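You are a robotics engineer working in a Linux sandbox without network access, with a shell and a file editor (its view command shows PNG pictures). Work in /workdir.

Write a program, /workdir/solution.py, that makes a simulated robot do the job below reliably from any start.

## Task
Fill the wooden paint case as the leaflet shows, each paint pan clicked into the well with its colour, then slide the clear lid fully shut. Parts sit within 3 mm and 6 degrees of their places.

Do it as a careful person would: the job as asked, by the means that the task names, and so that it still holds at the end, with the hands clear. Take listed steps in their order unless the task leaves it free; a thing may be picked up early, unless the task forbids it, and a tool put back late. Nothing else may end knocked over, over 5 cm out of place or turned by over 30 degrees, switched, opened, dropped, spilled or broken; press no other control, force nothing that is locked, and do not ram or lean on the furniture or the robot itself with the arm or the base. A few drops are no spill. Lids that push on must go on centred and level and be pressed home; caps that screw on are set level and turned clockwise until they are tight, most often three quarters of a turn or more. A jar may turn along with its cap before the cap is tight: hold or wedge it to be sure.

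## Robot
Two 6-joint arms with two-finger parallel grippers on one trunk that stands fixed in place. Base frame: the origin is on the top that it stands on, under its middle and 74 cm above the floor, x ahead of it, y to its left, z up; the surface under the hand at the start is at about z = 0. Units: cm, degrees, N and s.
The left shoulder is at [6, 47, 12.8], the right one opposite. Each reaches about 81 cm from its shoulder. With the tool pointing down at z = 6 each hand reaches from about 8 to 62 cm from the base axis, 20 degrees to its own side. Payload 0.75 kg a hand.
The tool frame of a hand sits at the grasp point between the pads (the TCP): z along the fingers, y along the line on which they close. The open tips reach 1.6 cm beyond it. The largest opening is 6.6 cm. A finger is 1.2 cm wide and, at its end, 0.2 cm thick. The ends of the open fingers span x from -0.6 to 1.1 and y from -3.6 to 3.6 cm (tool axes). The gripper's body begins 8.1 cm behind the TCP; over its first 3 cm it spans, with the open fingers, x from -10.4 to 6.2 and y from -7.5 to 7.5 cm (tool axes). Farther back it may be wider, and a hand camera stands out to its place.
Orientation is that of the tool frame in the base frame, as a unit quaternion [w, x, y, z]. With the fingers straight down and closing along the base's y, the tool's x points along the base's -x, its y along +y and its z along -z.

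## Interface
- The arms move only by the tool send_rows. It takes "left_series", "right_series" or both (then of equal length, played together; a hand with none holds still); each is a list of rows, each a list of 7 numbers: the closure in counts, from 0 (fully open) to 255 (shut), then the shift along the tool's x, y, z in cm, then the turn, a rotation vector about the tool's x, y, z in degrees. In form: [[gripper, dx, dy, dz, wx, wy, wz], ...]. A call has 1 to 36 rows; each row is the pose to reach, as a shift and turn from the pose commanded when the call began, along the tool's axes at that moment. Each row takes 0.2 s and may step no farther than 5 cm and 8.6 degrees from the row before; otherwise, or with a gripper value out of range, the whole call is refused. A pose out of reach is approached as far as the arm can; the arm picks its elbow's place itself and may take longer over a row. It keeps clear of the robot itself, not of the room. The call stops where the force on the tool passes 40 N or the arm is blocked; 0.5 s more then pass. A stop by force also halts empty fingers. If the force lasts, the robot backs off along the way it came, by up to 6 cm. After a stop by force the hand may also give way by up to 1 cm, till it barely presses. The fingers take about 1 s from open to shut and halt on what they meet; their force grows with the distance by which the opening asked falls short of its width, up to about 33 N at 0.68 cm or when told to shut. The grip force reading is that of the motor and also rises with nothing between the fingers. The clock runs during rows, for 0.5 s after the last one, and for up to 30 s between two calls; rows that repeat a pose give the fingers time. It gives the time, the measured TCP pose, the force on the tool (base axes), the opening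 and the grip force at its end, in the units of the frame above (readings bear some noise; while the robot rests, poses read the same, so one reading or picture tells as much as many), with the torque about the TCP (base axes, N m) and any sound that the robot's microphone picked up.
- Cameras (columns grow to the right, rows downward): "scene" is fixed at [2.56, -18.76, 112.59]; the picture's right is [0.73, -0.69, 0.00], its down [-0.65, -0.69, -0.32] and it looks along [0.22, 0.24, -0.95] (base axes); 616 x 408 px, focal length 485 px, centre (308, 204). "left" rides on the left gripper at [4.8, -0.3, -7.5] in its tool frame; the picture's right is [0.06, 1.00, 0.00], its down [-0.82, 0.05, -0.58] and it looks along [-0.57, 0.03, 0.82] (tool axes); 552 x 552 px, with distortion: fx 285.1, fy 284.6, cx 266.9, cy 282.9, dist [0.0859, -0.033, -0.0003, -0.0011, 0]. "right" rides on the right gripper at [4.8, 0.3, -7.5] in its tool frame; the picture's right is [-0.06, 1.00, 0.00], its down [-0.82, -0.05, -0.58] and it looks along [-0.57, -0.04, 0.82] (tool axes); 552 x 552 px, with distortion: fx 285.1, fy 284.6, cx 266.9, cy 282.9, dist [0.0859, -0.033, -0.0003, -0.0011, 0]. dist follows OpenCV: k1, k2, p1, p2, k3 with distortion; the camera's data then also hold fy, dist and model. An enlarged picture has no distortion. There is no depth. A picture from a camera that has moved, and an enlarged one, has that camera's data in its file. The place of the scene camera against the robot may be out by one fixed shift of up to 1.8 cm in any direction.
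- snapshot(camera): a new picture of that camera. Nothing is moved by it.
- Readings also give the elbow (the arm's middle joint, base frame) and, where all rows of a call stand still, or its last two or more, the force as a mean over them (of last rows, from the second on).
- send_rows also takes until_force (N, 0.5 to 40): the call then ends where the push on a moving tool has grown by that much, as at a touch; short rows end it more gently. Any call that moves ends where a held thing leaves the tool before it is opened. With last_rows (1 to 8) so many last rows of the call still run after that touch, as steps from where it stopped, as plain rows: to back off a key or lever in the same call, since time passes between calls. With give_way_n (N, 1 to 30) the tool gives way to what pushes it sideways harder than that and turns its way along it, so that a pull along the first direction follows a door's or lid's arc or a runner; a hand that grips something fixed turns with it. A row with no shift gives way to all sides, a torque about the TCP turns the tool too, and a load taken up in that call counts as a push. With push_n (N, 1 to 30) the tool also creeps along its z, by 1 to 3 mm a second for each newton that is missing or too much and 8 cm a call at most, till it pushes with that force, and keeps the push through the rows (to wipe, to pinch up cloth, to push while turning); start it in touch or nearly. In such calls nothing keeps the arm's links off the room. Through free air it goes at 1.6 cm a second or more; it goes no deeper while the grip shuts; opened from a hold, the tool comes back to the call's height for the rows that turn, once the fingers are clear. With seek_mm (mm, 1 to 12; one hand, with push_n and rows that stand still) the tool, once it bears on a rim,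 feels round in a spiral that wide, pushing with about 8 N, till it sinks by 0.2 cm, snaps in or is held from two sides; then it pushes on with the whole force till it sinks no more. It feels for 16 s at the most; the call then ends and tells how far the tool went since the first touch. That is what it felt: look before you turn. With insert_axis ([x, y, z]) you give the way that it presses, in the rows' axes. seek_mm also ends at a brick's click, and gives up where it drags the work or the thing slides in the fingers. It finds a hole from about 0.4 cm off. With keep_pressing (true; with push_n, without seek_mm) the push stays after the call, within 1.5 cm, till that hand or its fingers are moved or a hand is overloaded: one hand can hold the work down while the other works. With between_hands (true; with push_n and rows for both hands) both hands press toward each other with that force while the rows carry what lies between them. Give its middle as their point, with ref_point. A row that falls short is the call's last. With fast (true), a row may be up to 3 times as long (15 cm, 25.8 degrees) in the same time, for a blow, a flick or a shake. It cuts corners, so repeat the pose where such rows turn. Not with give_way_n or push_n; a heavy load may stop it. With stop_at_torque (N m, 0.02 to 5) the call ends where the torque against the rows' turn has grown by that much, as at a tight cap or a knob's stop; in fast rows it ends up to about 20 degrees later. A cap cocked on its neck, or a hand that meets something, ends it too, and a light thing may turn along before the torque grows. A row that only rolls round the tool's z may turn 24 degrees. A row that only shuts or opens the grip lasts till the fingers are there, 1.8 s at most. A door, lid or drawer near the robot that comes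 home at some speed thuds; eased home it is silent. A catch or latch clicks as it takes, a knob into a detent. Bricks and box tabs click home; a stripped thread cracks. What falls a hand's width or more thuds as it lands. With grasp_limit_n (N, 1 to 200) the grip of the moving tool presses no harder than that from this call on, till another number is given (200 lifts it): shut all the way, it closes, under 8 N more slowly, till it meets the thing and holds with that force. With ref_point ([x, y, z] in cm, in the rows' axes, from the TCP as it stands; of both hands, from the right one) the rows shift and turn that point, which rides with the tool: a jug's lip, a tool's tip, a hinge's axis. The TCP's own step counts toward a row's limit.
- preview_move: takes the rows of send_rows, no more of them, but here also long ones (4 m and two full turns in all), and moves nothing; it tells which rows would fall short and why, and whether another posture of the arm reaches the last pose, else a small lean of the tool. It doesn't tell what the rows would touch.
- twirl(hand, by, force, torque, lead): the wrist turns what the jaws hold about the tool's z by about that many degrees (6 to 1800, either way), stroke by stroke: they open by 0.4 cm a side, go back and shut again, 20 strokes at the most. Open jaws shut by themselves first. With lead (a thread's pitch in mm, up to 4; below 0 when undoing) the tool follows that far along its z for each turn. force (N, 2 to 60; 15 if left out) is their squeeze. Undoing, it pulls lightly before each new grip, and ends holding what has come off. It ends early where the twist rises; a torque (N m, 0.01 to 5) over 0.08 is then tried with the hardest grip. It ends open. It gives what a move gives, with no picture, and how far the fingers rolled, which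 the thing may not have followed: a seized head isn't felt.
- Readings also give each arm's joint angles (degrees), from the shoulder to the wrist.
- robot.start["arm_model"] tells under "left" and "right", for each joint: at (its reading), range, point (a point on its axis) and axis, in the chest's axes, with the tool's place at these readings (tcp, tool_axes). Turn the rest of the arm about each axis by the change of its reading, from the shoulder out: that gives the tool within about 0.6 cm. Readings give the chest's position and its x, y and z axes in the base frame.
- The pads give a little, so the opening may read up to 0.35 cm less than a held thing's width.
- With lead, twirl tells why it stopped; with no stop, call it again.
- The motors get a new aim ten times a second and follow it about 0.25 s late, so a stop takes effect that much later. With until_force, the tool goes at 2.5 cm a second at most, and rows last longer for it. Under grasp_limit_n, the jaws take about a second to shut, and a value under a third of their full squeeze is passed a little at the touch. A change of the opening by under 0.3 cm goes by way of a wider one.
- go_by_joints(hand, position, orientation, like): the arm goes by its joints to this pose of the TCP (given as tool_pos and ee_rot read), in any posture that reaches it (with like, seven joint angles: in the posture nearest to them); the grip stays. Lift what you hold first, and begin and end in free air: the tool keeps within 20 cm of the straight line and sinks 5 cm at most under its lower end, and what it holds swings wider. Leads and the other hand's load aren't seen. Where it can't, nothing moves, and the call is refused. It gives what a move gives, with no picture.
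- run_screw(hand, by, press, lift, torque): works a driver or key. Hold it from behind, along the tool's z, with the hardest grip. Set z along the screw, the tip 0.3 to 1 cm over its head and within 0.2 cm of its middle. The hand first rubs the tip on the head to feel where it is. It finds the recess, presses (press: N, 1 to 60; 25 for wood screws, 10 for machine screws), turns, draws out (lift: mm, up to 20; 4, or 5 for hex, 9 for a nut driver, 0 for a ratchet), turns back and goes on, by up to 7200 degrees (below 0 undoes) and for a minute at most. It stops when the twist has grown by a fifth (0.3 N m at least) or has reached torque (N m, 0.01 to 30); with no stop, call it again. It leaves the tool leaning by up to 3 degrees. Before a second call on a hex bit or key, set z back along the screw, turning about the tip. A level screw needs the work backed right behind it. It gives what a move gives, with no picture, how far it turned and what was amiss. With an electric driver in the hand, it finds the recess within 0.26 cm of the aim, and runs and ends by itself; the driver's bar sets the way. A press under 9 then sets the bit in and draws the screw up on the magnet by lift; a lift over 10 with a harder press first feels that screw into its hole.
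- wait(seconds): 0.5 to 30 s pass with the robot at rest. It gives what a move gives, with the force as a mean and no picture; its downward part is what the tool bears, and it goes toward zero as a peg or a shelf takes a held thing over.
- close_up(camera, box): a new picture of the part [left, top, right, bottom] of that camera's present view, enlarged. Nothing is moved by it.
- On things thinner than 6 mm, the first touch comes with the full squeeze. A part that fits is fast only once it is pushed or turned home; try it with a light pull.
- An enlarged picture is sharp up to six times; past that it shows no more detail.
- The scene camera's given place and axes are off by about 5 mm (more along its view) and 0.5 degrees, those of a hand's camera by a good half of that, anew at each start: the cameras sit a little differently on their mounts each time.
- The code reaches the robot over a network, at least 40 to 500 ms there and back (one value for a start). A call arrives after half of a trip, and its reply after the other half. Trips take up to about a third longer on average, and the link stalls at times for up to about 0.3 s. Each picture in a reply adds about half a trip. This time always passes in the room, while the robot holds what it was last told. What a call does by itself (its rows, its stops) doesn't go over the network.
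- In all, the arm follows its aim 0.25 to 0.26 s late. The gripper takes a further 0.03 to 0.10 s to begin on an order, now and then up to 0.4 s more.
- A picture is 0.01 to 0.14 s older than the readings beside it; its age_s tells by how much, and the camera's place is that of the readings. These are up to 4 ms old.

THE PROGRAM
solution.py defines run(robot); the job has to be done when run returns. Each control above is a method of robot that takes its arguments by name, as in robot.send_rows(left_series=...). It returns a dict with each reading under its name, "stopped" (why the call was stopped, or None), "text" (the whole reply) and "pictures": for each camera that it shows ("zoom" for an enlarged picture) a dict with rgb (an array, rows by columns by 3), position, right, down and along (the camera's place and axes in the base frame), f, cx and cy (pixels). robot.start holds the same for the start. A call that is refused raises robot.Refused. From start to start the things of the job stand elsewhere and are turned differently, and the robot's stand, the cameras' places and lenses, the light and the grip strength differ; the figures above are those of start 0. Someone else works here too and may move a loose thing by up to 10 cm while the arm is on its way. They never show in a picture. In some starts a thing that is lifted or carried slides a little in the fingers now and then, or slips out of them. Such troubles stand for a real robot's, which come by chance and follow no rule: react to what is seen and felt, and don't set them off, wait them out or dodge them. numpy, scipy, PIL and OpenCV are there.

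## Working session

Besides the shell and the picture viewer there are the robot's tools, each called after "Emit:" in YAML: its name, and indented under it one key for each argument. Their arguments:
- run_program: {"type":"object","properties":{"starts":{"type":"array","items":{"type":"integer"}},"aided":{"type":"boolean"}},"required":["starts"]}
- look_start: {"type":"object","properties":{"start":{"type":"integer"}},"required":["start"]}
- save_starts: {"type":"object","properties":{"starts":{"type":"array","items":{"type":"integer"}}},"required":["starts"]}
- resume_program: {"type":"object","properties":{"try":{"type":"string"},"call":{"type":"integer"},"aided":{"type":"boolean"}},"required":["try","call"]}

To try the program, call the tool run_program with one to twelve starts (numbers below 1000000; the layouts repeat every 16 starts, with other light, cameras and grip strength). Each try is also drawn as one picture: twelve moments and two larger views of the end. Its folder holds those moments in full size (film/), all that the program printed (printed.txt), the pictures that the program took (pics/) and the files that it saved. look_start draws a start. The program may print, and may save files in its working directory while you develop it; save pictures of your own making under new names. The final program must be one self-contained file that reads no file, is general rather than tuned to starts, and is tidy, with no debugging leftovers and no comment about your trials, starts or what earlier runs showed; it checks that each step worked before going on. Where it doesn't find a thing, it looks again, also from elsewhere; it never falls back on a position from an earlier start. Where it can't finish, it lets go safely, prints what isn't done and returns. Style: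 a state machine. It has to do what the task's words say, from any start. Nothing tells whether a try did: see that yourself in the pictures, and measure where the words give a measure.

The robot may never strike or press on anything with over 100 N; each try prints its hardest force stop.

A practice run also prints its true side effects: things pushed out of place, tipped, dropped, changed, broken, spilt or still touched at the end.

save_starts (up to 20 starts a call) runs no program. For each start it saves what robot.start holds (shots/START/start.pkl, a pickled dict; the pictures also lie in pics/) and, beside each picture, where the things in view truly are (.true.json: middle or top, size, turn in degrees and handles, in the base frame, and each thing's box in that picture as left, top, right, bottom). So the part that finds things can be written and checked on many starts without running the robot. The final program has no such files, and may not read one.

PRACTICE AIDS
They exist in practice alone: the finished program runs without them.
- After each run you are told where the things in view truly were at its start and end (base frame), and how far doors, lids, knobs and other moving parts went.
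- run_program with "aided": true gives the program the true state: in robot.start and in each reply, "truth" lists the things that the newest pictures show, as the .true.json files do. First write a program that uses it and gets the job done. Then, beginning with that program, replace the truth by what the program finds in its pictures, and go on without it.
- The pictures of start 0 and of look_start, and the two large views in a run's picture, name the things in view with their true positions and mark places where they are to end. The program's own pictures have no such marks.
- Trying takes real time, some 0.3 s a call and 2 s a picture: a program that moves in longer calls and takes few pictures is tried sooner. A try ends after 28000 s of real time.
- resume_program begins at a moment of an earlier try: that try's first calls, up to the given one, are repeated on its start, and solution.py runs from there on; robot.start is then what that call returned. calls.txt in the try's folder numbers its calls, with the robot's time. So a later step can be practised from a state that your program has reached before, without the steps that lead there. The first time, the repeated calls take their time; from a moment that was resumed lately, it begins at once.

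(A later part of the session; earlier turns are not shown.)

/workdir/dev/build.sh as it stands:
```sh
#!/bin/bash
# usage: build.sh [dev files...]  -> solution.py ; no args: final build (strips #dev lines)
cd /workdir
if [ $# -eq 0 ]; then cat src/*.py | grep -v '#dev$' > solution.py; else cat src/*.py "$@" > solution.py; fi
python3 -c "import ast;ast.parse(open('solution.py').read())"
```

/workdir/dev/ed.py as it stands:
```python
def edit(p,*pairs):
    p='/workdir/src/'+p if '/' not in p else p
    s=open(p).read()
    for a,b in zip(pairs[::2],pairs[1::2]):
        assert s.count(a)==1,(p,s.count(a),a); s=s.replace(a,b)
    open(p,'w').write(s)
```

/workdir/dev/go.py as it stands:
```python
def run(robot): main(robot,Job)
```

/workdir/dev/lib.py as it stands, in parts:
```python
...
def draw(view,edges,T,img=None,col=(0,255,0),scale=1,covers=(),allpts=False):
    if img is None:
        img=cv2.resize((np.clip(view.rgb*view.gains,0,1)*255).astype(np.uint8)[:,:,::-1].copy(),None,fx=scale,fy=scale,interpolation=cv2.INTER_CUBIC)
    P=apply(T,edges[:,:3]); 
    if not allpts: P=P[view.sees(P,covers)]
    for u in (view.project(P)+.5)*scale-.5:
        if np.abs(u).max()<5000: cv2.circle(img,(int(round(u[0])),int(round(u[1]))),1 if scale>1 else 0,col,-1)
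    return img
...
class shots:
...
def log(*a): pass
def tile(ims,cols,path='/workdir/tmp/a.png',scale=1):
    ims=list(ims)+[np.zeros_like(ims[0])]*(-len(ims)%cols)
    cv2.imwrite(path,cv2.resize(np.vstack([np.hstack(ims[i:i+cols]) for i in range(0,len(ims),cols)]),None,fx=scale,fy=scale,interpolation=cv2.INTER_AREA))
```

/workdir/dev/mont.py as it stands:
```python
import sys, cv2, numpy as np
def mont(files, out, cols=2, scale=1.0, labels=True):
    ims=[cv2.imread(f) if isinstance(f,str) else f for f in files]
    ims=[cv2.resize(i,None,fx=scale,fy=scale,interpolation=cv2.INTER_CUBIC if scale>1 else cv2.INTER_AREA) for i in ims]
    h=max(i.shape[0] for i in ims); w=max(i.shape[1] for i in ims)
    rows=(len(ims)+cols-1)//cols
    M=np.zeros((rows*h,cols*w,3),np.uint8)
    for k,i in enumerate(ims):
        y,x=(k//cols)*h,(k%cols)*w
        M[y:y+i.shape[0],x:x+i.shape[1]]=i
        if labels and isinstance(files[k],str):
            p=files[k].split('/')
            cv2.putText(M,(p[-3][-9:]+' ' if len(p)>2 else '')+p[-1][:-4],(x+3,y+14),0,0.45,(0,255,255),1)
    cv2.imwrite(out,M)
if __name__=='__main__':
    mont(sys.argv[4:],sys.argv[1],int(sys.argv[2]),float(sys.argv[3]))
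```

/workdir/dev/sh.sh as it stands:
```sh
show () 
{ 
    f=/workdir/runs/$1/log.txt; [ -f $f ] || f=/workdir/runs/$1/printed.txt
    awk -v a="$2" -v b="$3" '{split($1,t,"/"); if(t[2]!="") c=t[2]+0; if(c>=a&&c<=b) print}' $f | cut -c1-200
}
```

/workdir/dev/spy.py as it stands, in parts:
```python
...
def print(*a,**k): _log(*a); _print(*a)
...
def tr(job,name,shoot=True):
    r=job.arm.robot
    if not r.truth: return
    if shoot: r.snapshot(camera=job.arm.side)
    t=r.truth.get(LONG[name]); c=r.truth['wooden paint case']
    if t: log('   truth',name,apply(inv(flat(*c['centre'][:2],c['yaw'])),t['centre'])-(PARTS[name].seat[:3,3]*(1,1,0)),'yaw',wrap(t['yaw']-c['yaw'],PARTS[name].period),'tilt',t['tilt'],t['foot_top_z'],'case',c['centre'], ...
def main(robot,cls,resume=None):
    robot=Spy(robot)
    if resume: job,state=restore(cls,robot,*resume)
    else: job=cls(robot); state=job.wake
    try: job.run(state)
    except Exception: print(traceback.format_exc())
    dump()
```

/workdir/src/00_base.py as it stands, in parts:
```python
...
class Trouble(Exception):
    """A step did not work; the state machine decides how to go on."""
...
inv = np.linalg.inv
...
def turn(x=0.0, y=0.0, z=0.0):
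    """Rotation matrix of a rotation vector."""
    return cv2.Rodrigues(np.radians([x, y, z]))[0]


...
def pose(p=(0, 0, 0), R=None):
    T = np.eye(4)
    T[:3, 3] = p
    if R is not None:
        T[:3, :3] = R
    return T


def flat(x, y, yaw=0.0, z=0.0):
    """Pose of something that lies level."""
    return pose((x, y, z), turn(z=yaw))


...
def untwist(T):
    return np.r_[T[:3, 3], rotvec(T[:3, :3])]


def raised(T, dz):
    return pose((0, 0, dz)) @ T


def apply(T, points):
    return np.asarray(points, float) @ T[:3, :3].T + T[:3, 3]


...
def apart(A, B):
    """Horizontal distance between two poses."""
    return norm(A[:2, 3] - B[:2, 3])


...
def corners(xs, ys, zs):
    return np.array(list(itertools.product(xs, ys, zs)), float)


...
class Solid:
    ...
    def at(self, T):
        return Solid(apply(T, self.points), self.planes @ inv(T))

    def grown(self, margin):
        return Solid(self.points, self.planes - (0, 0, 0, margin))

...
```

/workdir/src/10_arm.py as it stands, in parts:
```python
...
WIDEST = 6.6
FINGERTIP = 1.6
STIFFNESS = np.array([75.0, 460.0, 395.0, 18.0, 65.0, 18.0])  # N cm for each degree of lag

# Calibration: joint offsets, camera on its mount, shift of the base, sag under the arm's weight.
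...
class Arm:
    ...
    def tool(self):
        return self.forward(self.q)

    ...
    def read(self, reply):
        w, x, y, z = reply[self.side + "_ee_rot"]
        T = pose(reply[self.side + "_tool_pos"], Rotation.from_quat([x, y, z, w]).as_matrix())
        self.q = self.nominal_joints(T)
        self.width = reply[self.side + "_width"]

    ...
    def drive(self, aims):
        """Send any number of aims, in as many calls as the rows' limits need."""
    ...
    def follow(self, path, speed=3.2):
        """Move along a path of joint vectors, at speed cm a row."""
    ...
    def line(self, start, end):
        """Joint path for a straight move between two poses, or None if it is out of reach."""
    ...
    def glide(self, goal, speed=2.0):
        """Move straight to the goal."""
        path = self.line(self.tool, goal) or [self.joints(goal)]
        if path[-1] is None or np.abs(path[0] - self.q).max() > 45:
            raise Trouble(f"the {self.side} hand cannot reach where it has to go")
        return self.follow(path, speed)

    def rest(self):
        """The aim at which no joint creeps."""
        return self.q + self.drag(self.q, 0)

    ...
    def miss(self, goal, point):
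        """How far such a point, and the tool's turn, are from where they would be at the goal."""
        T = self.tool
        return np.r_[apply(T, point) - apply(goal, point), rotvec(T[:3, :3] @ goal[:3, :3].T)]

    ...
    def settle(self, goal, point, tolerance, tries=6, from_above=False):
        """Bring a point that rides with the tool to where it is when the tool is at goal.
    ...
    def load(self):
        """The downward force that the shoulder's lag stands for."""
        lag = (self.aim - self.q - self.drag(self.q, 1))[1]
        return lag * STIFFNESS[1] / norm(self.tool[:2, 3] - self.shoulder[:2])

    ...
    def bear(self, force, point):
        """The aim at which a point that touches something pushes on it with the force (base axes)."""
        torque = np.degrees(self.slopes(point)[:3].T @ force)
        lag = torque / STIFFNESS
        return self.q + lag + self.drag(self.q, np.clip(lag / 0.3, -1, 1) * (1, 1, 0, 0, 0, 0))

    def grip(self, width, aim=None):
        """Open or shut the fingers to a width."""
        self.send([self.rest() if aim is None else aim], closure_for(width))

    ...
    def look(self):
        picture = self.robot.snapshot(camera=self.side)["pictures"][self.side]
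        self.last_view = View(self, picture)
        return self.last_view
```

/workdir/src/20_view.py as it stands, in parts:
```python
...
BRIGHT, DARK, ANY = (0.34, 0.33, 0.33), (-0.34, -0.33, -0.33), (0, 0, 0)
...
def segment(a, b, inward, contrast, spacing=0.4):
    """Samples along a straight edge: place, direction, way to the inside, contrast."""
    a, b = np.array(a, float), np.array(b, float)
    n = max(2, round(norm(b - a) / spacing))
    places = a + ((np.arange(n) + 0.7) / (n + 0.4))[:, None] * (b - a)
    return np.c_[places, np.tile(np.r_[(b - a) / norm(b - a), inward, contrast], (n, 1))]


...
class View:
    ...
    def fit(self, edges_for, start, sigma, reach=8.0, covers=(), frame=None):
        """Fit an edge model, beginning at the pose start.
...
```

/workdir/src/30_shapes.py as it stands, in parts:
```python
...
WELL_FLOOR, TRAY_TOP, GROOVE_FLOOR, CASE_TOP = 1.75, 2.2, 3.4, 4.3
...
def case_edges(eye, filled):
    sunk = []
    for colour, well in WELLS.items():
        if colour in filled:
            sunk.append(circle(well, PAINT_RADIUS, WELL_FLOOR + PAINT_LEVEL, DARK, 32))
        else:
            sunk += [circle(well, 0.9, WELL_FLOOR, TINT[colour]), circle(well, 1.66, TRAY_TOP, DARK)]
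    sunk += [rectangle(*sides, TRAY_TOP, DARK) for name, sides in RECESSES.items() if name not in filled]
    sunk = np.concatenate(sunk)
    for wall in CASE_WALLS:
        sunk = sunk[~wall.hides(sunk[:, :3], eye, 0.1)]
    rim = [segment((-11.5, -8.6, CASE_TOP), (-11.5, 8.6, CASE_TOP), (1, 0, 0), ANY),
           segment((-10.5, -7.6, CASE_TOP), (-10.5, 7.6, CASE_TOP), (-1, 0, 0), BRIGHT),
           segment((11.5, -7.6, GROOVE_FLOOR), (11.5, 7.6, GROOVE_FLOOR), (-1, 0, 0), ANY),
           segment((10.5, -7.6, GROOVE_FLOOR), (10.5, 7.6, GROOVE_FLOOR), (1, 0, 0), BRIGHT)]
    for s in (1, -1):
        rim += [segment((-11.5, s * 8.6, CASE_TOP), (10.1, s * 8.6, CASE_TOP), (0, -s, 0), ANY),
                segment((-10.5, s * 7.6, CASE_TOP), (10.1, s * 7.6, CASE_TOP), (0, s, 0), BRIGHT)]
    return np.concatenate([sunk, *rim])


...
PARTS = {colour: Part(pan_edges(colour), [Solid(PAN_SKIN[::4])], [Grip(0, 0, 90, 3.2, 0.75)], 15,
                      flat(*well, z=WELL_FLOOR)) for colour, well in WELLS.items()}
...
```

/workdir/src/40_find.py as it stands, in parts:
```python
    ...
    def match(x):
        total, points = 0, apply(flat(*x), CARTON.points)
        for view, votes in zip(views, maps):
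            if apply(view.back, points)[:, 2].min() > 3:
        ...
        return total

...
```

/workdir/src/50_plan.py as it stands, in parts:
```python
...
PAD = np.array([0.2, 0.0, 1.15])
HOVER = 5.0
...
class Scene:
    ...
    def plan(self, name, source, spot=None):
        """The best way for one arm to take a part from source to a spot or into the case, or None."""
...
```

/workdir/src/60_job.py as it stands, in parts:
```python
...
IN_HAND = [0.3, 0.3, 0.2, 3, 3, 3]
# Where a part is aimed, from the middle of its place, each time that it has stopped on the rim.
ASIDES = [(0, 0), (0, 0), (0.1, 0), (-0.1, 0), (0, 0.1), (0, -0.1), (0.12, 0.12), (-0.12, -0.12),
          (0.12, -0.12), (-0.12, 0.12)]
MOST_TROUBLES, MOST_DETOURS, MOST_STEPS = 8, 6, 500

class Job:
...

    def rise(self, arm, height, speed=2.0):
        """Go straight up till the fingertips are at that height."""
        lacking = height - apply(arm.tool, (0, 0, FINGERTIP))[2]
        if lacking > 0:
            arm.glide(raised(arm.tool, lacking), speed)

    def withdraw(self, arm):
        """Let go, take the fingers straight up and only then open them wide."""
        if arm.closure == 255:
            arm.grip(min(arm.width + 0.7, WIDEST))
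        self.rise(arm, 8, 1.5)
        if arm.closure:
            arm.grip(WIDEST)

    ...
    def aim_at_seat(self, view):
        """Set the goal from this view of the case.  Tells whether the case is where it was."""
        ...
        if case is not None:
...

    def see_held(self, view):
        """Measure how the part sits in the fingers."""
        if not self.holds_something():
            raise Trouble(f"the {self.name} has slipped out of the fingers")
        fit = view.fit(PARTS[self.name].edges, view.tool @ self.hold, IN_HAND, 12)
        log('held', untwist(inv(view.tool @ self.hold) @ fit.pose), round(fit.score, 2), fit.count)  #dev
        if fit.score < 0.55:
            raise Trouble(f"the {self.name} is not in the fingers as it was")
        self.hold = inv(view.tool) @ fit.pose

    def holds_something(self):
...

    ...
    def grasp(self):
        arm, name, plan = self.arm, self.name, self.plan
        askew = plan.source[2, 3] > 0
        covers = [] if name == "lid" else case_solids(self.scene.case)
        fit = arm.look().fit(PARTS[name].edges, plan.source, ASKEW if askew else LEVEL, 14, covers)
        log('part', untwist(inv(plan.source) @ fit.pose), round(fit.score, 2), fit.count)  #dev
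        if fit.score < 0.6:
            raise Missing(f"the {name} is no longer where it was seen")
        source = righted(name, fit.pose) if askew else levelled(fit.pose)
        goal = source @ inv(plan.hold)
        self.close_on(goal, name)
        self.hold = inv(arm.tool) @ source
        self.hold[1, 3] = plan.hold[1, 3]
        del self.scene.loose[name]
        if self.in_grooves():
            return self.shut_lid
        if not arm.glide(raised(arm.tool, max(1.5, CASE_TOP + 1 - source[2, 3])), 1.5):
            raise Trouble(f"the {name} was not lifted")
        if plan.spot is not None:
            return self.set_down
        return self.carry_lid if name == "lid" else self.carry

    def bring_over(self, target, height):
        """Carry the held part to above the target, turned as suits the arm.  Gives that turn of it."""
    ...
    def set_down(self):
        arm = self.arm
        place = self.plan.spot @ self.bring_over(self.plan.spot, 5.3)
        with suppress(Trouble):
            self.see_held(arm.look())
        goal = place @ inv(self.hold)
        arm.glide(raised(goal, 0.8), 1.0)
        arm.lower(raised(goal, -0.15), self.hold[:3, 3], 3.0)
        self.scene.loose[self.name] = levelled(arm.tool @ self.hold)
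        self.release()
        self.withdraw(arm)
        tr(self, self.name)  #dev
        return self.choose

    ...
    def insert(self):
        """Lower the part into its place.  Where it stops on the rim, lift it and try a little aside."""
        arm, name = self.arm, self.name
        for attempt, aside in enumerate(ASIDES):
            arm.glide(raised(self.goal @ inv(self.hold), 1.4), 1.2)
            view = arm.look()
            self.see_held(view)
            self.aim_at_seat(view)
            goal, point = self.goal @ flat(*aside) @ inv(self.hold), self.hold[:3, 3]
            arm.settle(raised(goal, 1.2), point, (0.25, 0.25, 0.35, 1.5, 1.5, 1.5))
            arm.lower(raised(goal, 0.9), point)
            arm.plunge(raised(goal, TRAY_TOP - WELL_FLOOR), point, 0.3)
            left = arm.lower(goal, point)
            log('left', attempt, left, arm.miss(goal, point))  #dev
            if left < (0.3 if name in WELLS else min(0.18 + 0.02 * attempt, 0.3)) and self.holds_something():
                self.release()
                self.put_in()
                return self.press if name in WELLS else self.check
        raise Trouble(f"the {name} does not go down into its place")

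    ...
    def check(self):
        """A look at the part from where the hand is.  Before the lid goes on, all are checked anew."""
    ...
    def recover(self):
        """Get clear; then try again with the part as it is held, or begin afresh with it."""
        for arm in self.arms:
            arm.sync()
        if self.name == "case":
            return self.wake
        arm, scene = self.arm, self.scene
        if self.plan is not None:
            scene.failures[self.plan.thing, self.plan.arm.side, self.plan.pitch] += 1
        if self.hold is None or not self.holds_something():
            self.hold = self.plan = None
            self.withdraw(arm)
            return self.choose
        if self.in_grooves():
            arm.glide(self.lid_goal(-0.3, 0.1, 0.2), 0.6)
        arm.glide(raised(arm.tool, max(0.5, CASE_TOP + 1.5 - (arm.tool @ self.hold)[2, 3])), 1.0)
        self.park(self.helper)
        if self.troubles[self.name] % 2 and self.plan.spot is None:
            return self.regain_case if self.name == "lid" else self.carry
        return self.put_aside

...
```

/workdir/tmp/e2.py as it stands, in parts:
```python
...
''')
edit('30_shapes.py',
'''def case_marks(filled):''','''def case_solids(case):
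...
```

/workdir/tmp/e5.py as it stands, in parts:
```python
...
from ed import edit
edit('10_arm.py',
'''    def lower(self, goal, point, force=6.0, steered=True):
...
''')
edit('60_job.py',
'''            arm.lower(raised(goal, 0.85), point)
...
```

```bash
cd /workdir && python3 - <<'E'
import sys; sys.path.insert(0,'dev')
from ed import edit
edit('30_shapes.py',"""    rim = [segment((-11.5, -8.6, CASE_TOP), (-11.5, 8.6, CASE_TOP), (1, 0, 0), ANY),
           segment((-10.5, -7.6, CASE_TOP), (-10.5, 7.6, CASE_TOP), (-1, 0, 0), BRIGHT),
           segment((11.5, -7.6, GROOVE_FLOOR), (11.5, 7.6, GROOVE_FLOOR), (-1, 0, 0), ANY),
           segment((10.5, -7.6, GROOVE_FLOOR), (10.5, 7.6, GROOVE_FLOOR), (1, 0, 0), BRIGHT)]
    for s in (1, -1):
        rim += [segment((-11.5, s * 8.6, CASE_TOP), (10.1, s * 8.6, CASE_TOP), (0, -s, 0), ANY),
                segment((-10.5, s * 7.6, CASE_TOP), (10.1, s * 7.6, CASE_TOP), (0, s, 0), BRIGHT)]
""","""    rim = []
    for s, top in ((1, GROOVE_FLOOR), (-1, CASE_TOP)):
        # Seen from outside, a wall's outline is its foot.
        end, side = top * (s * eye[0] < 11.5), CASE_TOP * (s * eye[1] < 8.6)
        rim += [segment((s * 11.5, -7.6, end), (s * 11.5, 7.6, end), (-s, 0, 0), ANY),
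                segment((s * 10.5, -7.6, top), (s * 10.5, 7.6, top), (s, 0, 0), BRIGHT),
                segment((-11.5, s * 8.6, side), (10.1, s * 8.6, side), (0, -s, 0), ANY),
                segment((-10.5, s * 7.6, CASE_TOP), (10.1, s * 7.6, CASE_TOP), (0, s, 0), BRIGHT)]
""")
E
cat > tmp/v2.py <<'E'
exec(open('/workdir/dev/lib.py').read())
ims=[]
for run,cp in (('018_start12',320),('018_start15',315),('018_start1',327),('018_start14',232)):
  S=shots(run); C=pickle.load(open(f'runs/{run}/check.pkl','rb'))
  for call in (cp,min(k for k in S if k>cp)):
    v=S[call]; c=C[cp]; hold=c['job']['hold']; filled=c['scene']['filled']; case=c['scene']['case']; name=c['job']['name']
    covers=[s.at(v.tool@hold) for s in PARTS[name].solids]
    parts=[solid.at(case@PARTS[n].seat).grown(-0.25) for n in filled for solid in PARTS[n].solids]
    f=v.fit(lambda eye: case_edges(eye, filled), case, [0.6, 0.6, 0.07, 0.25, 0.25, 3], 9,covers+parts)
    print(run,call,round(f.score,2),f.count,untwist(inv(case)@f.pose),np.sqrt(np.diag(inv(f.weight+1e-6*np.eye(6)))))
    ims.append(draw(v,case_edges(apply(inv(f.pose),v.eye),filled),f.pose,scale=1,covers=covers+parts))
tile(ims,4,scale=0.9)
E
python3 tmp/v2.py; ls shots/4/pics; python3 -c "
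import json
d=json.load(open('/workdir/shots/4/pics/000_scene.true.json'))
print(str(d)[:1500])
"
```

```text
018_start12 320 0.8 97 [ 0.    0.   -0.06  0.17 -0.08 -0.01] [0.01 0.01 0.01 0.23 0.19 0.12]
018_start12 322 0.77 58 [-0.03 -0.    0.12  0.16 -0.06  0.16] [0.01 0.02 0.02 0.44 0.13 0.27]
018_start15 315 0.91 95 [ 0.   -0.   -0.04  0.18 -0.08 -0.01] [0.02 0.02 0.03 0.25 0.36 0.14]
018_start15 317 0.7 40 [ 0.03  0.02 -0.    0.13 -0.   -0.31] [0.04 0.03 0.05 0.39 0.72 0.26]
018_start1 327 0.76 95 [ 0.    0.   -0.    0.11  0.01  0.  ] [0.03 0.02 0.04 0.39 0.49 0.1 ]
018_start1 329 0.75 73 [ 0.03  0.01 -0.    0.08 -0.05 -0.08] [0.01 0.01 0.02 0.27 0.26 0.12]
018_start14 232 0.85 277 [-0.    0.   -0.05 -0.14  0.04  0.01] [0.01 0.01 0.01 0.14 0.06 0.07]
018_start14 234 0.82 188 [ 0.27  0.01  0.34 -0.05 -0.57 -0.07] [0.01 0.01 0.01 0.13 0.06 0.07]
000_left.json
000_left.png
000_left.true.json
000_right.json
000_right.png
000_right.true.json
000_scene.json
000_scene.png
000_scene.true.json
{'time_s': 0.0, 'things': [{'name': 'wooden paint case', 'centre': [34.0, 4.0, 2.2], 'size': [23.0, 17.2, 4.3], 'yaw': -90.0, 'tilt': 0, 'foot_top_z': [0.0, 4.3], 'box': [171, 182, 313, 277]}, {'name': 'mixing palette', 'centre': [19.7, -28.6, 0.8], 'size': [4.0, 8.6, 1.5], 'yaw': -32.0, 'tilt': 0, 'foot_top_z': [0.0, 1.5], 'box': [335, 151, 373, 172]}, {'name': 'paint brush', 'centre': [38.6, -13.4, 0.6], 'size': [14.0, 1.2, 1.2], 'yaw': -165.0, 'tilt': 0, 'foot_top_z': [0.0, 1.2], 'box': [228, 182, 286, 188]}, {'name': 'eraser', 'centre': [25.1, -12.7, 0.8], 'size': [4.2, 2.0, 1.5], 'yaw': 171.0, 'tilt': 0, 'foot_top_z': [0.0, 1.5], 'box': [307, 185, 331, 198]}, {'name': 'clear sliding lid', 'centre': [38.3, -38.9, 1.1], 'size': [21.9, 16.0, 2.1], 'yaw': 113.0, 'tilt': 0, 'foot_top_z':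 [0.0, 2.1], 'box': [242, 125, 323, 162]}, {'name': 'yellow paint pan', 'centre': [22.0, 20.3, 0.8], 'size': [3.2, 3.2, 1.5], 'yaw': -151.0, 'tilt': 0, 'foot_top_z': [0.0, 1.5], 'box': [295, 285, 319, 307]}, {'name': 'orange paint pan', 'centre': [30.6, 29.0, 0.8], 'size': [3.2, 3.2, 1.5], 'yaw': 108.0, 'tilt': 0, 'foot_top_z': [0.0, 1.5], 'box': [212, 318, 239, 344]}, {'name': 'red paint pan', 'centre': [21.9, -3.7, 0.8], 'size': [3.2, 3.2, 1.5], 'yaw': -70.0, 'tilt': 0, 'foot_top_z': [0.0, 1.5], 'box': [321, 206, 339, 222]}, {'name': 'purple paint pan', 'centre': [17.7, 4.7, 0.8], 'size': [3.2, 3.2, 1.5], 'yaw': -128.0, 'tilt': 0, 'foot_top_z': [0.0, 1.5], 'box': [339, 232, 360, 250]}, {'nam
```

View /workdir/tmp/a.png

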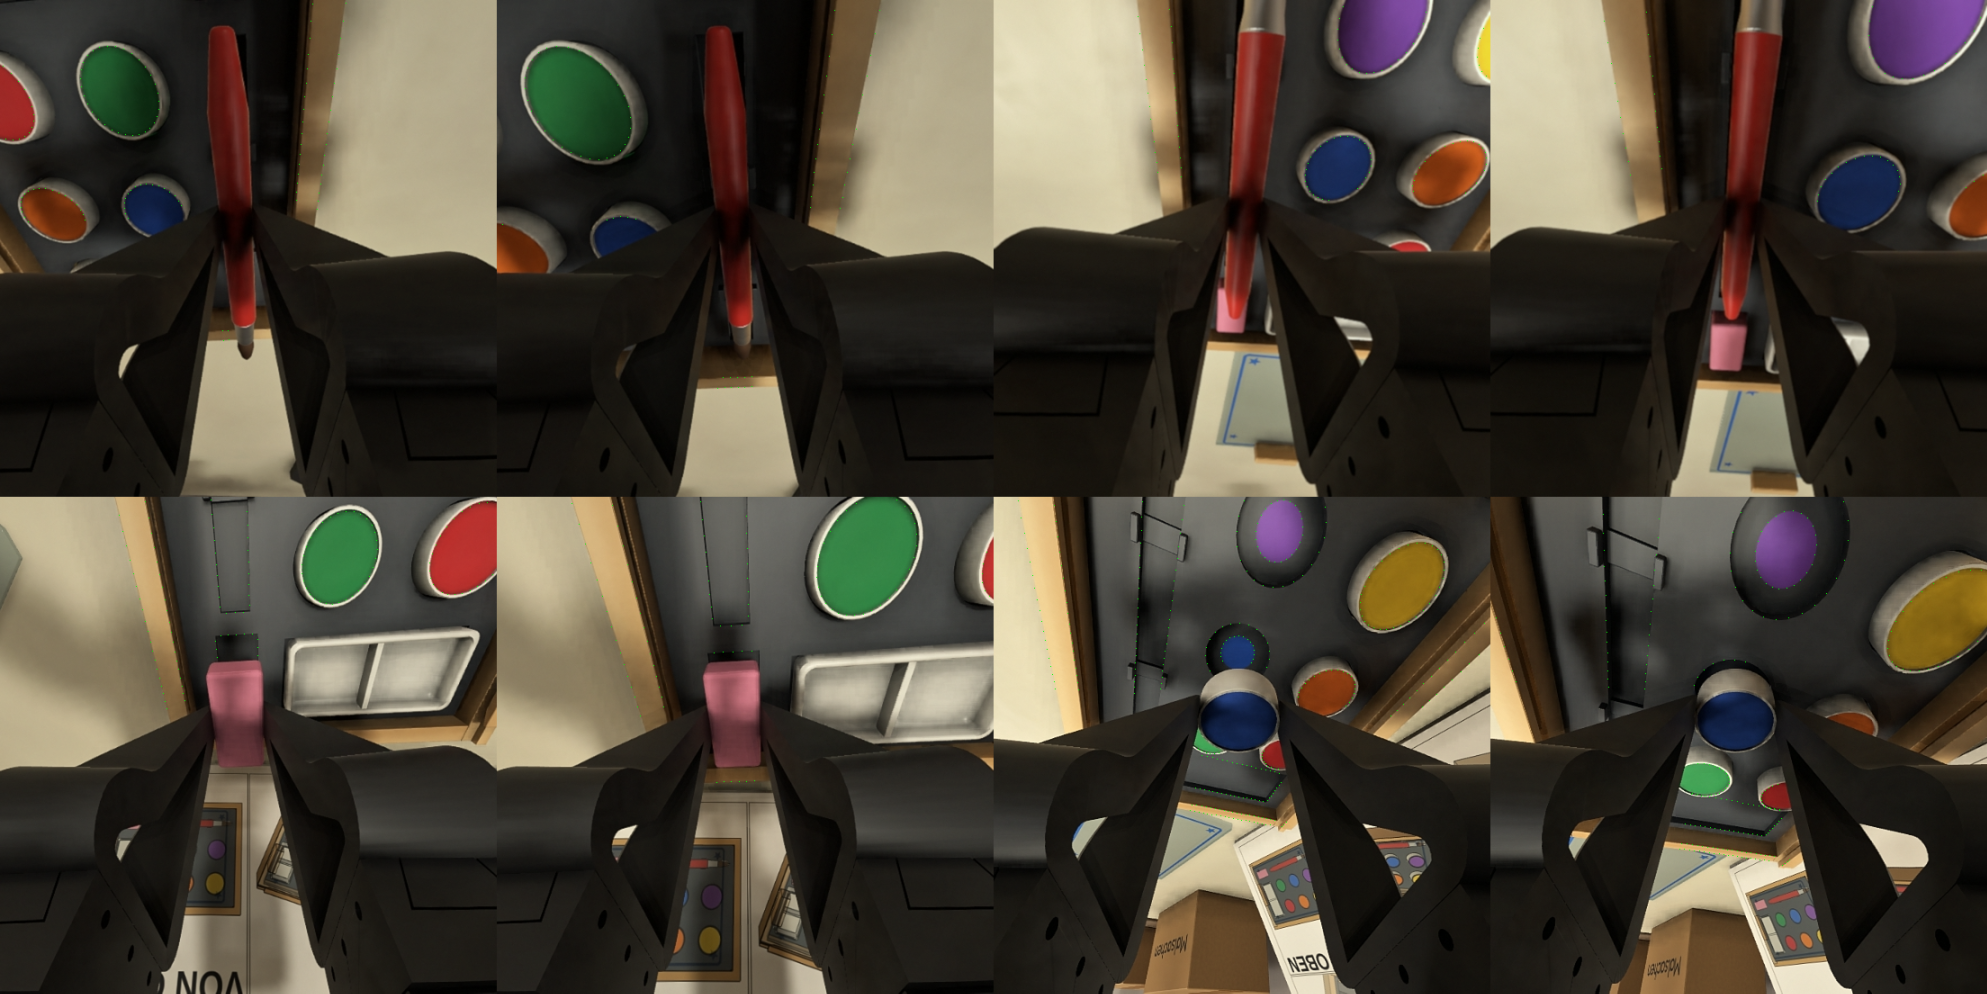

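```bash
cd /workdir && python3 -c "
import json
d=json.load(open('/workdir/shots/4/pics/000_scene.true.json'))
print(d.keys())
for k in d:
    if k!='things': print(k,d[k])
print([t['name'] for t in d['things']])
"; . dev/sh.sh; for r in 018_start10 018_start9 018_start1 018_start13 018_start15 018_start12; do echo $r; grep -A40 'STATE insert brush' runs/$r/printed.txt | grep 'heard\|left\|truth brush\|STATE check' | cut -c1-140; done; ls start0 start0/pics
```

```text
dict_keys(['time_s', 'things'])
time_s 0.0
['wooden paint case', 'mixing palette', 'paint brush', 'eraser', 'clear sliding lid', 'yellow paint pan', 'orange paint pan', 'red paint pan', 'purple paint pan', 'blue paint pan', 'green paint pan', 'leaflet']
018_start10
475/318 left 0 0.07886925581192239 [ 0.07 -0.03  0.08  0.12 -0.   -0.07]
477/319 STATE check brush
480/323    truth brush [-0.03 -0.    2.5 ] yaw 0.0 tilt 0 [2.0, 3.1] case [35.3, 0.5, 2.2] -92.0 0
018_start9
476/351 left 0 0.03603093801134749 [0.   0.11 0.04 1.22 0.68 0.01]
477/352 STATE check brush
481/356    truth brush [-0.18 -0.09  2.6 ] yaw 0.0 tilt 26 [1.8, 3.4] case [36.9, 3.0, 2.2] -100.0 0
018_start1
538/360 left 0 0.03984049075485174 [-0.05 -0.07  0.04 -1.09  0.96 -0.08]
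539/361 STATE check brush
542/365    truth brush [-0.09 -0.15  2.5 ] yaw 0.0 tilt 0 [2.0, 3.1] case [35.6, -2.9, 2.2] 1.0 0
548/367 plan case left 0.2 [36.13  5.39  4.3 ] pitch 0 width 1.0 2.4 spot [ 27.94  -2.71   0.     0.     0.   -43.57]
018_start13
542/348 left 0 -0.017551678401984905 [-0.14 -0.   -0.02  0.87  0.6  -0.03]
543/349 STATE check brush
547/353    truth brush [-0.16 -0.12  2.6 ] yaw 0.0 tilt 2 [1.9, 3.2] case [30.8, 10.9, 2.2] -4.0 0
551/355 plan case left 0.18 [31.68 19.03  4.3 ] pitch 0 width 1.0 2.4 spot [ 22.65  10.99   0.     0.     0.   -49.47]
018_start15
498/323 left 0 0.244597335376616 [-0.04 -0.02  0.24  0.18  0.07 -0.25]
508/333 left 1 0.1967286163845683 [-0.03 -0.01  0.2  -0.02  0.05  0.1 ]
510/334 STATE check brush
513/338    truth brush [ 0.09 -0.15  2.5 ] yaw 1.0 tilt 0 [2.0, 3.1] case [33.7, 4.0, 2.2] -91.0 0
018_start12
512/334 left 0 0.08085563169046539 [-0.04  0.    0.08 -1.05  0.61 -0.1 ]
514/335 STATE check brush
518/339    truth brush [-0.02 -0.12  2.5 ] yaw 0.0 tilt 0 [2.0, 3.1] case [34.4, 3.3, 2.2] -81.0 0
start0:
pics

start0/pics:
000_left.json
000_left.png
000_right.json
000_right.png
000_scene.json
000_scene.png
```

View /workdir/start0/pics/000_scene.png

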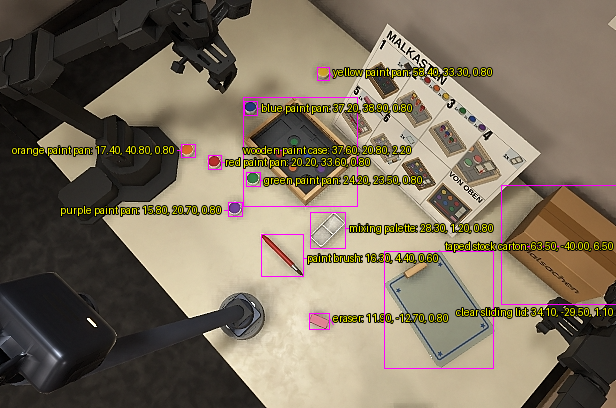

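```bash
cd /workdir && cat > tmp/go_brush.py <<'E'
class J2(Job):
    def check(self):
        arm=self.arm
        tr(self,'brush')
        for x in (1.5,-2.0):
            goal=self.goal@flat(x-1.5,0)@inv(self.plan.hold)
            goal=raised(goal,self.goal[2,3]+1.2-apply(goal,(0.35,0,FINGERTIP))[2])
            arm.glide(raised(arm.tool,2.0),1.2)
            arm.glide(raised(goal,1.2),1.2)
            arm.grip(0.4)
            arm.settle(raised(goal,1.2),PAD,(0.08,0.08,0.4,2,2,2))
            arm.glide(raised(goal,0.2),0.5)
            for force in (6,12,20,28):
                arm.drive([arm.bear((0,0,-force),PAD)]*2)
                print('pressed',arm.miss(goal,PAD),arm.load(),arm.heard)
            arm.glide(raised(goal,1.5),1.0)
            tr(self,'brush')
        return None
def run(robot): main(robot,J2,resume=('018_start10',319))
E
dev/build.sh dev/spy.py tmp/go_brush.py
```

```text
(no output)
```

Emit:
resume_program:
  try: "runs/018_start10"
  call: 319
  aided: true

```text
start 10: the program ran to its end; ended at 503 s after 22 calls; force stops 0; side effects: none; picture: runs/019_start10/film.png
truly, at the start (base frame, cm): wooden paint case middle [35.3, 0.5, 2.2], turned -92.0 degrees; mixing palette middle [11.7, -5.0, 0.8], turned -127.0 degrees; paint brush middle [22.8, 22.8, 0.6], turned -9.0 degrees; eraser middle [20.3, -22.7, 0.8], turned -148.0 degrees; clear sliding lid middle [38.3, -26.3, 1.1], turned -111.0 degrees; yellow paint pan middle [18.8, 28.5, 0.8], turned 95.0 degrees; orange paint pan middle [14.8, 12.5, 0.8], turned 4.0 degrees; red paint pan middle [36.5, 18.7, 0.8], turned 43.0 degrees; purple paint pan middle [34.1, 25.7, 0.8], turned 64.0 degrees; blue paint pan middle [40.4, 32.2, 0.8], turned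 10.0 degrees; green paint pan middle [45.0, 19.7, 0.8], turned 121.0 degrees; leaflet middle [60.7, 10.6, 13.3], turned -89.0 degrees
truly, at the end (base frame, cm): wooden paint case middle [35.3, 0.5, 2.2], turned -92.0 degrees; mixing palette middle [36.9, -7.3, 2.5], turned -92.0 degrees; paint brush middle [30.4, 3.6, 2.5], turned -92.0 degrees; eraser middle [30.2, -6.8, 2.5], turned -92.0 degrees; clear sliding lid middle [38.3, -26.3, 1.1], turned -111.0 degrees; yellow paint pan middle [40.0, 7.7, 2.5], turned 101.0 degrees; orange paint pan middle [39.8, 2.7, 2.5], turned 43.0 degrees; red paint pan middle [39.6, -2.3, 2.5], turned 54.0 degrees; purple paint pan middle [35.0, 7.8, 2.5], turned 8.0 degrees; blue paint pan middle [34.8, 2.8, 2.5], turned -4.0 degrees; leaflet middle [60.7, 10.6, 13.3], turned -89.0 degrees; taped stock carton middle [63.5, -45.0, 6.5], turned -88.0 degrees
pressed [ 0.05 -0.05 -0.11  0.34  0.02 -0.17] 4.093613473602007 []
pressed [ 0.04 -0.04 -0.15  0.5   0.18 -0.18] 10.420514486135628 []
pressed [ 0.05 -0.04 -0.19  0.67  0.19 -0.18] 18.660814607535944 []
pressed [ 0.05 -0.03 -0.2   0.67  0.19 -0.18] 28.01443593960995 []
pressed [-0.17  0.13 -0.07  0.74  0.45  0.08] 1.7809602830937679 []
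pressed [-0.13  0.14 -0.1   0.74  0.45  0.08] 11.541635267998085 []
pressed [-0.12  0.17 -0.11  0.74  0.45  0.08] 20.228430427909498 []
pressed [ 0.1   0.17 -0.15  0.5   0.19  0.09] 27.759329875442614 []
```

```bash
cd /workdir && cat runs/019_start10/log.txt | grep truth; cat > tmp/v3.py <<'E'
exec(open('/workdir/dev/lib.py').read())
S=shots('018_start14'); C=pickle.load(open('runs/018_start14/check.pkl','rb'))
v=S[234]
im=cv2.resize(v.rgb[0:220,60:260,::-1],None,fx=4,fy=4,interpolation=cv2.INTER_CUBIC)
im=np.clip(im.astype(float)*2.2,0,255).astype(np.uint8)
cv2.imwrite('tmp/a.png',im)
E
python3 tmp/v3.py; ls tmp/*.png | head -50
```

```text
0/320    truth brush [-0.03 -0.    2.5 ] yaw 0.0 tilt 0 [2.0, 3.1] case [35.3, 0.5, 2.2] -92.0 0
490/331    truth brush [-0.03 -0.    2.5 ] yaw 0.0 tilt 0 [2.0, 3.1] case [35.3, 0.5, 2.2] -92.0 0
503/341    truth brush [-0.13 -0.11  2.5 ] yaw 0.0 tilt 0 [2.0, 3.1] case [35.3, 0.5, 2.2] -92.0 0
tmp/a.png
tmp/b.png
tmp/c10.png
tmp/c4.png
tmp/c9.png
tmp/l.png
tmp/p.png
tmp/v_004_right.png
tmp/v_007_right.png
tmp/v_015_right.png
tmp/v_018_right.png
tmp/v_023_right.png
tmp/v_027_right.png
tmp/v_030_right.png
tmp/v_034_right.png
tmp/v_037_right.png
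```

View /workdir/tmp/a.png

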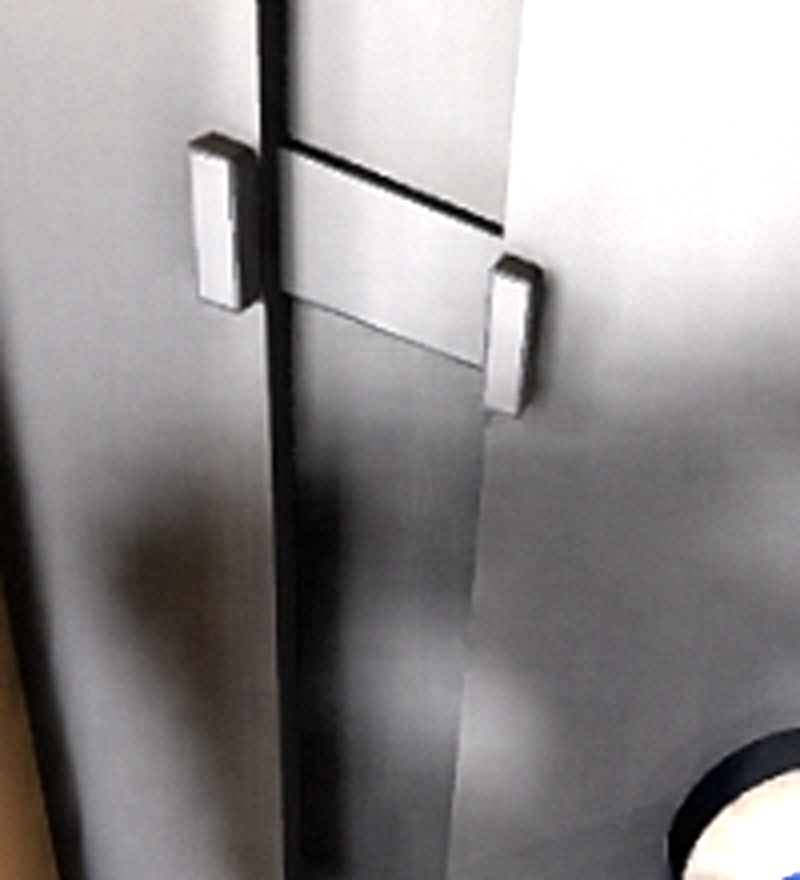

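```bash
cd /workdir && python3 - <<'E'
import glob,re,numpy as np
np.set_printoptions(suppress=True,precision=2,linewidth=200)
for d in sorted(glob.glob('runs/01[678]_start*')):
    name='';st=''
    for l in open(d+'/printed.txt'):
        if 'STATE' in l: st,name=l.split()[2:4]
        m=re.match(r'\S+/(\d+) held \[(.*)\] (\S+) (\d+)',l)
        if m:
            v=np.array(m.group(2).split(),float); s=float(m.group(3))
            if (np.abs(v[:3]).max()>.28 or np.abs(v[3:]).max()>4 or s<.7) and not ('14' in d and name=='eraser') and name!='lid': print(d[5:],m.group(1),st,name,v,s,m.group(4))
        if 'slipped' in l or 'left the tool' in l: print(d[5:],l[:100].strip())
E
```

```text
016_start0 293 carry eraser [ 0.01 -0.01 -0.3  -0.11 -0.01 -0.23] 1.0 45
016_start0 507/367    >> ['stopped in row 4 (left hand): the held thing left the tool; the commanded pose is no
016_start1 234 carry palette [ 0.07 -0.   -0.41 -0.48 -2.88  0.35] 1.0 88
016_start1 283 carry palette [ 0.21  0.   -0.08  1.08 -6.08  0.17] 0.85 74
016_start1 359 carry brush [ 0.02 -0.01 -0.39  0.68  0.49 -0.8 ] 0.99 80
016_start13 72 carry red [-0.04 -0.14  0.2  -5.1  -0.86  0.03] 0.8 32
016_start13 233 set_down palette [ 0.02 -0.06 -0.03 -0.39 -1.21 -0.77] 0.63 118
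016_start7 338/240    >> ['stopped in row 10 (right hand): the held thing left the tool; the commanded pose is
017_start5 165 carry green [-0.01 -0.01 -0.35 -0.32  1.85 -0.  ] 0.98 41
018_start1 122 carry orange [-0.04 -0.13  0.1  -4.36 -0.4   0.02] 0.75 30
018_start12 249 carry palette [-0.02  0.02 -0.35 -0.44 -0.06 -0.41] 0.87 81
018_start6 213 carry purple [-0.05  0.02 -0.29  0.53  1.77 -0.  ] 1.0 42
018_start8 Trouble: the lid has slipped out of the fingers.
018_start8 545/363    >> ['stopped (right hand): the held thing left the tool; the commanded pose is now the me
```

```bash
cd /workdir && cp -r src tmp/src_v3 && python3 - <<'E'
import sys; sys.path.insert(0,'dev')
from ed import edit
edit('10_arm.py','''    def rest(self):
''','''    def lift(self, by, speed=1.5):
        """Go straight up by that much, or as far as the arm reaches."""
        paths = (self.line(self.tool, raised(self.tool, dz)) for dz in np.arange(by, 0, -0.5))
        path = next(filter(None, paths), None)
        return path is None or self.follow(path, speed)

    def rest(self):
''')
edit('60_job.py','''    def rise(self, arm, height, speed=2.0):
        """Go straight up till the fingertips are at that height."""
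        lacking = height - apply(arm.tool, (0, 0, FINGERTIP))[2]
        if lacking > 0:
            arm.glide(raised(arm.tool, lacking), speed)

''','',
'''        self.rise(arm, 8, 1.5)
''','''        arm.lift(8 - apply(arm.tool, TIPS)[:, 2].min())
''',
'''        """Measure how the part sits in the fingers."""
        if not self.holds_something():
            raise Trouble(f"the {self.name} has slipped out of the fingers")
        fit = view.fit(PARTS[self.name].edges, view.tool @ self.hold, IN_HAND, 12)
        log('held', untwist(inv(view.tool @ self.hold) @ fit.pose), round(fit.score, 2), fit.count)  #dev
''','''        """Measure how the part sits in the fingers, where it may have slid or swung."""
        if not self.holds_something():
            raise Trouble(f"the {self.name} has slipped out of the fingers")
        pads, fits = view.tool @ pose(PAD), []
        for swing in (0, 12, -12, 24, -24):
            guess = pads @ pose(R=turn(y=swing)) @ pose(-PAD) @ self.hold
            fits.append(view.fit(PARTS[self.name].edges, guess, IN_HAND, 12, frame=pads))
            if fits[-1].score > 0.75:
                break
        fit = max(fits, key=lambda fit: fit.score)
        log('held', untwist(inv(pads) @ fit.pose @ inv(self.hold) @ pose(PAD)), round(fit.score, 2), fit.count, len(fits))  #dev
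''',
'''        if not arm.glide(raised(arm.tool, max(1.5, CASE_TOP + 1 - source[2, 3])), 1.5):
''','''        if not arm.lift(max(1.5, CASE_TOP + 1 - source[2, 3])):
''',
'''self.bring_over(self.plan.spot, 5.3)''','''self.bring_over(self.plan.spot, HOVER)''',
'''        arm.glide(raised(arm.tool, max(0.5, CASE_TOP + 1.5 - (arm.tool @ self.hold)[2, 3])), 1.0)
''','''        arm.lift(max(0.5, CASE_TOP + 1.5 - (arm.tool @ self.hold)[2, 3]), 1.0)
''',
'''ASIDES = [(0, 0), (0, 0), (0.1, 0), (-0.1, 0), (0, 0.1), (0, -0.1), (0.12, 0.12), (-0.12, -0.12),
          (0.12, -0.12), (-0.12, 0.12)]
''','''ASIDES = [(0, 0), (0, 0), (0.1, 0), (-0.1, 0), (0, 0.1), (0, -0.1), (0, 0)]
''',
'''            view = arm.look()
            self.see_held(view)
            self.aim_at_seat(view)
            goal, point = self.goal @ flat(*aside) @ inv(self.hold), self.hold[:3, 3]
''','''            view, expected = arm.look(), self.goal
            self.see_held(view)
            self.aim_at_seat(view)
            if apart(self.goal, expected) > 1:
                raise Trouble("the case has moved")
            goal, point = self.goal @ flat(*aside) @ inv(self.hold), self.hold[:3, 3]
            goal = raised(goal, max(0, TRAY_TOP - apply(self.seat @ inv(self.hold), TIPS)[:, 2].min()))
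''')
edit('10_arm.py','''FINGERTIP = 1.6
''','''FINGERTIP = 1.6
TIPS = corners((-0.15, 0.9), (0,), (FINGERTIP,))
''')
E
cat > dev/t_held.py <<'E'
exec(open('/workdir/dev/lib.py').read())
import os
for run in sorted(os.listdir('runs')):
    if not run.startswith(('017','018')): continue
    S=shots(run); C=pickle.load(open(f'runs/{run}/check.pkl','rb'))
    for cp,c in C.items():
        name=c['job']['name']
        if c['state'] not in('carry','carry_lid','set_down'): continue
        hold=c['job']['hold']; v=S[min(k for k in S if k>cp)]
        a=v.fit(PARTS[name].edges,v.tool@hold,IN_HAND,12); pads=v.tool@pose(PAD); fits=[]
        for swing in (0,12,-12,24,-24):
            fits.append(v.fit(PARTS[name].edges,pads@pose(R=turn(y=swing))@pose(-PAD)@hold,IN_HAND,12,frame=pads))
            if fits[-1].score>.75: break
        b=max(fits,key=lambda f:f.score)
        d=untwist(inv(a.pose)@b.pose)
        if len(fits)>1 or abs(a.score-b.score)>.04 or np.abs(d[:3]).max()>.05: print(run[4:],cp,name,round(a.score,2),round(b.score,2),len(fits),d,untwist(inv(pads)@b.pose@inv(hold)@pose(PAD)))
E
python3 dev/t_held.py
```

```text
start2 458 lid 0.78 0.86 1 [ 0.02  0.01 -0.16  0.26 -0.78 -0.  ] [-0.05 -0.02  0.2   2.22 -0.97  0.7 ]
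start2 476 lid 0.7 0.69 5 [ 0.01 -0.02 -0.12 -0.3  -0.56  0.03] [-0.08  0.02  0.21 -2.47 -1.39 -0.5 ]
start5 348 lid 0.78 0.77 1 [ 0.01  0.01 -0.11  0.18 -0.51  0.  ] [ 0.01 -0.02  0.11  2.04 -0.77  0.27]
start1 120 orange 0.75 0.85 2 [-0.14  0.12 -0.02  4.07  4.47  0.2 ] [ 0.09  0.   -0.07  0.3   4.07 -0.08]
start1 421 lid 0.87 0.89 1 [ 0.01  0.02 -0.08  0.22 -0.29 -0.03] [-0.02 -0.05  0.02  2.3  -1.26  0.3 ]
start10 335 lid 0.81 0.82 1 [ 0.01  0.01 -0.07  0.11 -0.31 -0.01] [-0.07 -0.03  0.17  2.19 -1.41  0.18]
start12 349 lid 0.8 0.83 1 [ 0.01  0.03 -0.11  0.27 -0.47 -0.06] [-0.01 -0.01  0.08  2.72 -1.15 -0.61]
start13 407 lid 0.85 0.83 1 [ 0.01  0.01 -0.05  0.12 -0.21 -0.01] [ 0.05 -0.04  0.06  2.18 -0.93  0.1 ]
start14 550 eraser 0.68 0.91 3 [  0.14  -0.04  -0.05  -0.44 -15.28  -1.07] [  0.51  -0.04  -0.     0.57 -16.99  -0.16]
start14 774 lid 0.88 0.92 1 [ 0.01  0.01 -0.08  0.15 -0.36 -0.01] [-0.03 -0.04  0.12  2.54 -1.2   0.41]
start15 352 lid 0.91 0.9 1 [ 0.01  0.02 -0.07  0.18 -0.31 -0.04] [-0.08 -0.02  0.14  2.31 -0.91  0.24]
start3 560 lid 0.55 0.83 1 [ 0.18  0.25 -0.74  0.51 -3.96 -1.29] [-0.06 -0.03  0.13  6.73  3.88  0.05]
start3 567 lid 0.27 0.63 5 [  0.22  -0.54  -1.5  -27.09  -4.02  -1.16] [ 0.04 -0.08  0.4   7.89 26.3   0.49]
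start3 572 lid 0.51 0.65 5 [  0.08  -0.05  -0.36 -15.78  -0.33  -1.69] [-0.06  0.03  0.5   0.32 19.77  0.33]
start3 589 lid 0.72 0.9 1 [ 0.02  0.01 -0.25  0.51 -1.06  0.07] [-0.01 -0.03  0.1   3.   -1.    0.71]
start8 361 lid 0.27 0.33 5 [-0.06 -0.16  0.6  12.81 -6.43  0.14] [ -0.19  -0.25   0.16  -2.61 -19.61   2.24]
start8 377 lid 0.72 0.78 1 [ 0.01  0.03 -0.1   0.19 -0.48 -0.08] [-0.01 -0.03  0.12  2.35 -0.75 -0.83]
start9 367 lid 0.95 0.91 1 [ 0.01 -0.01 -0.07 -0.12 -0.33  0.03] [-0.04  0.02  0.2  -2.08 -1.34 -0.18]
```

```bash
cd /workdir && dev/build.sh dev/spy.py dev/go.py
```

```text
(no output)
```

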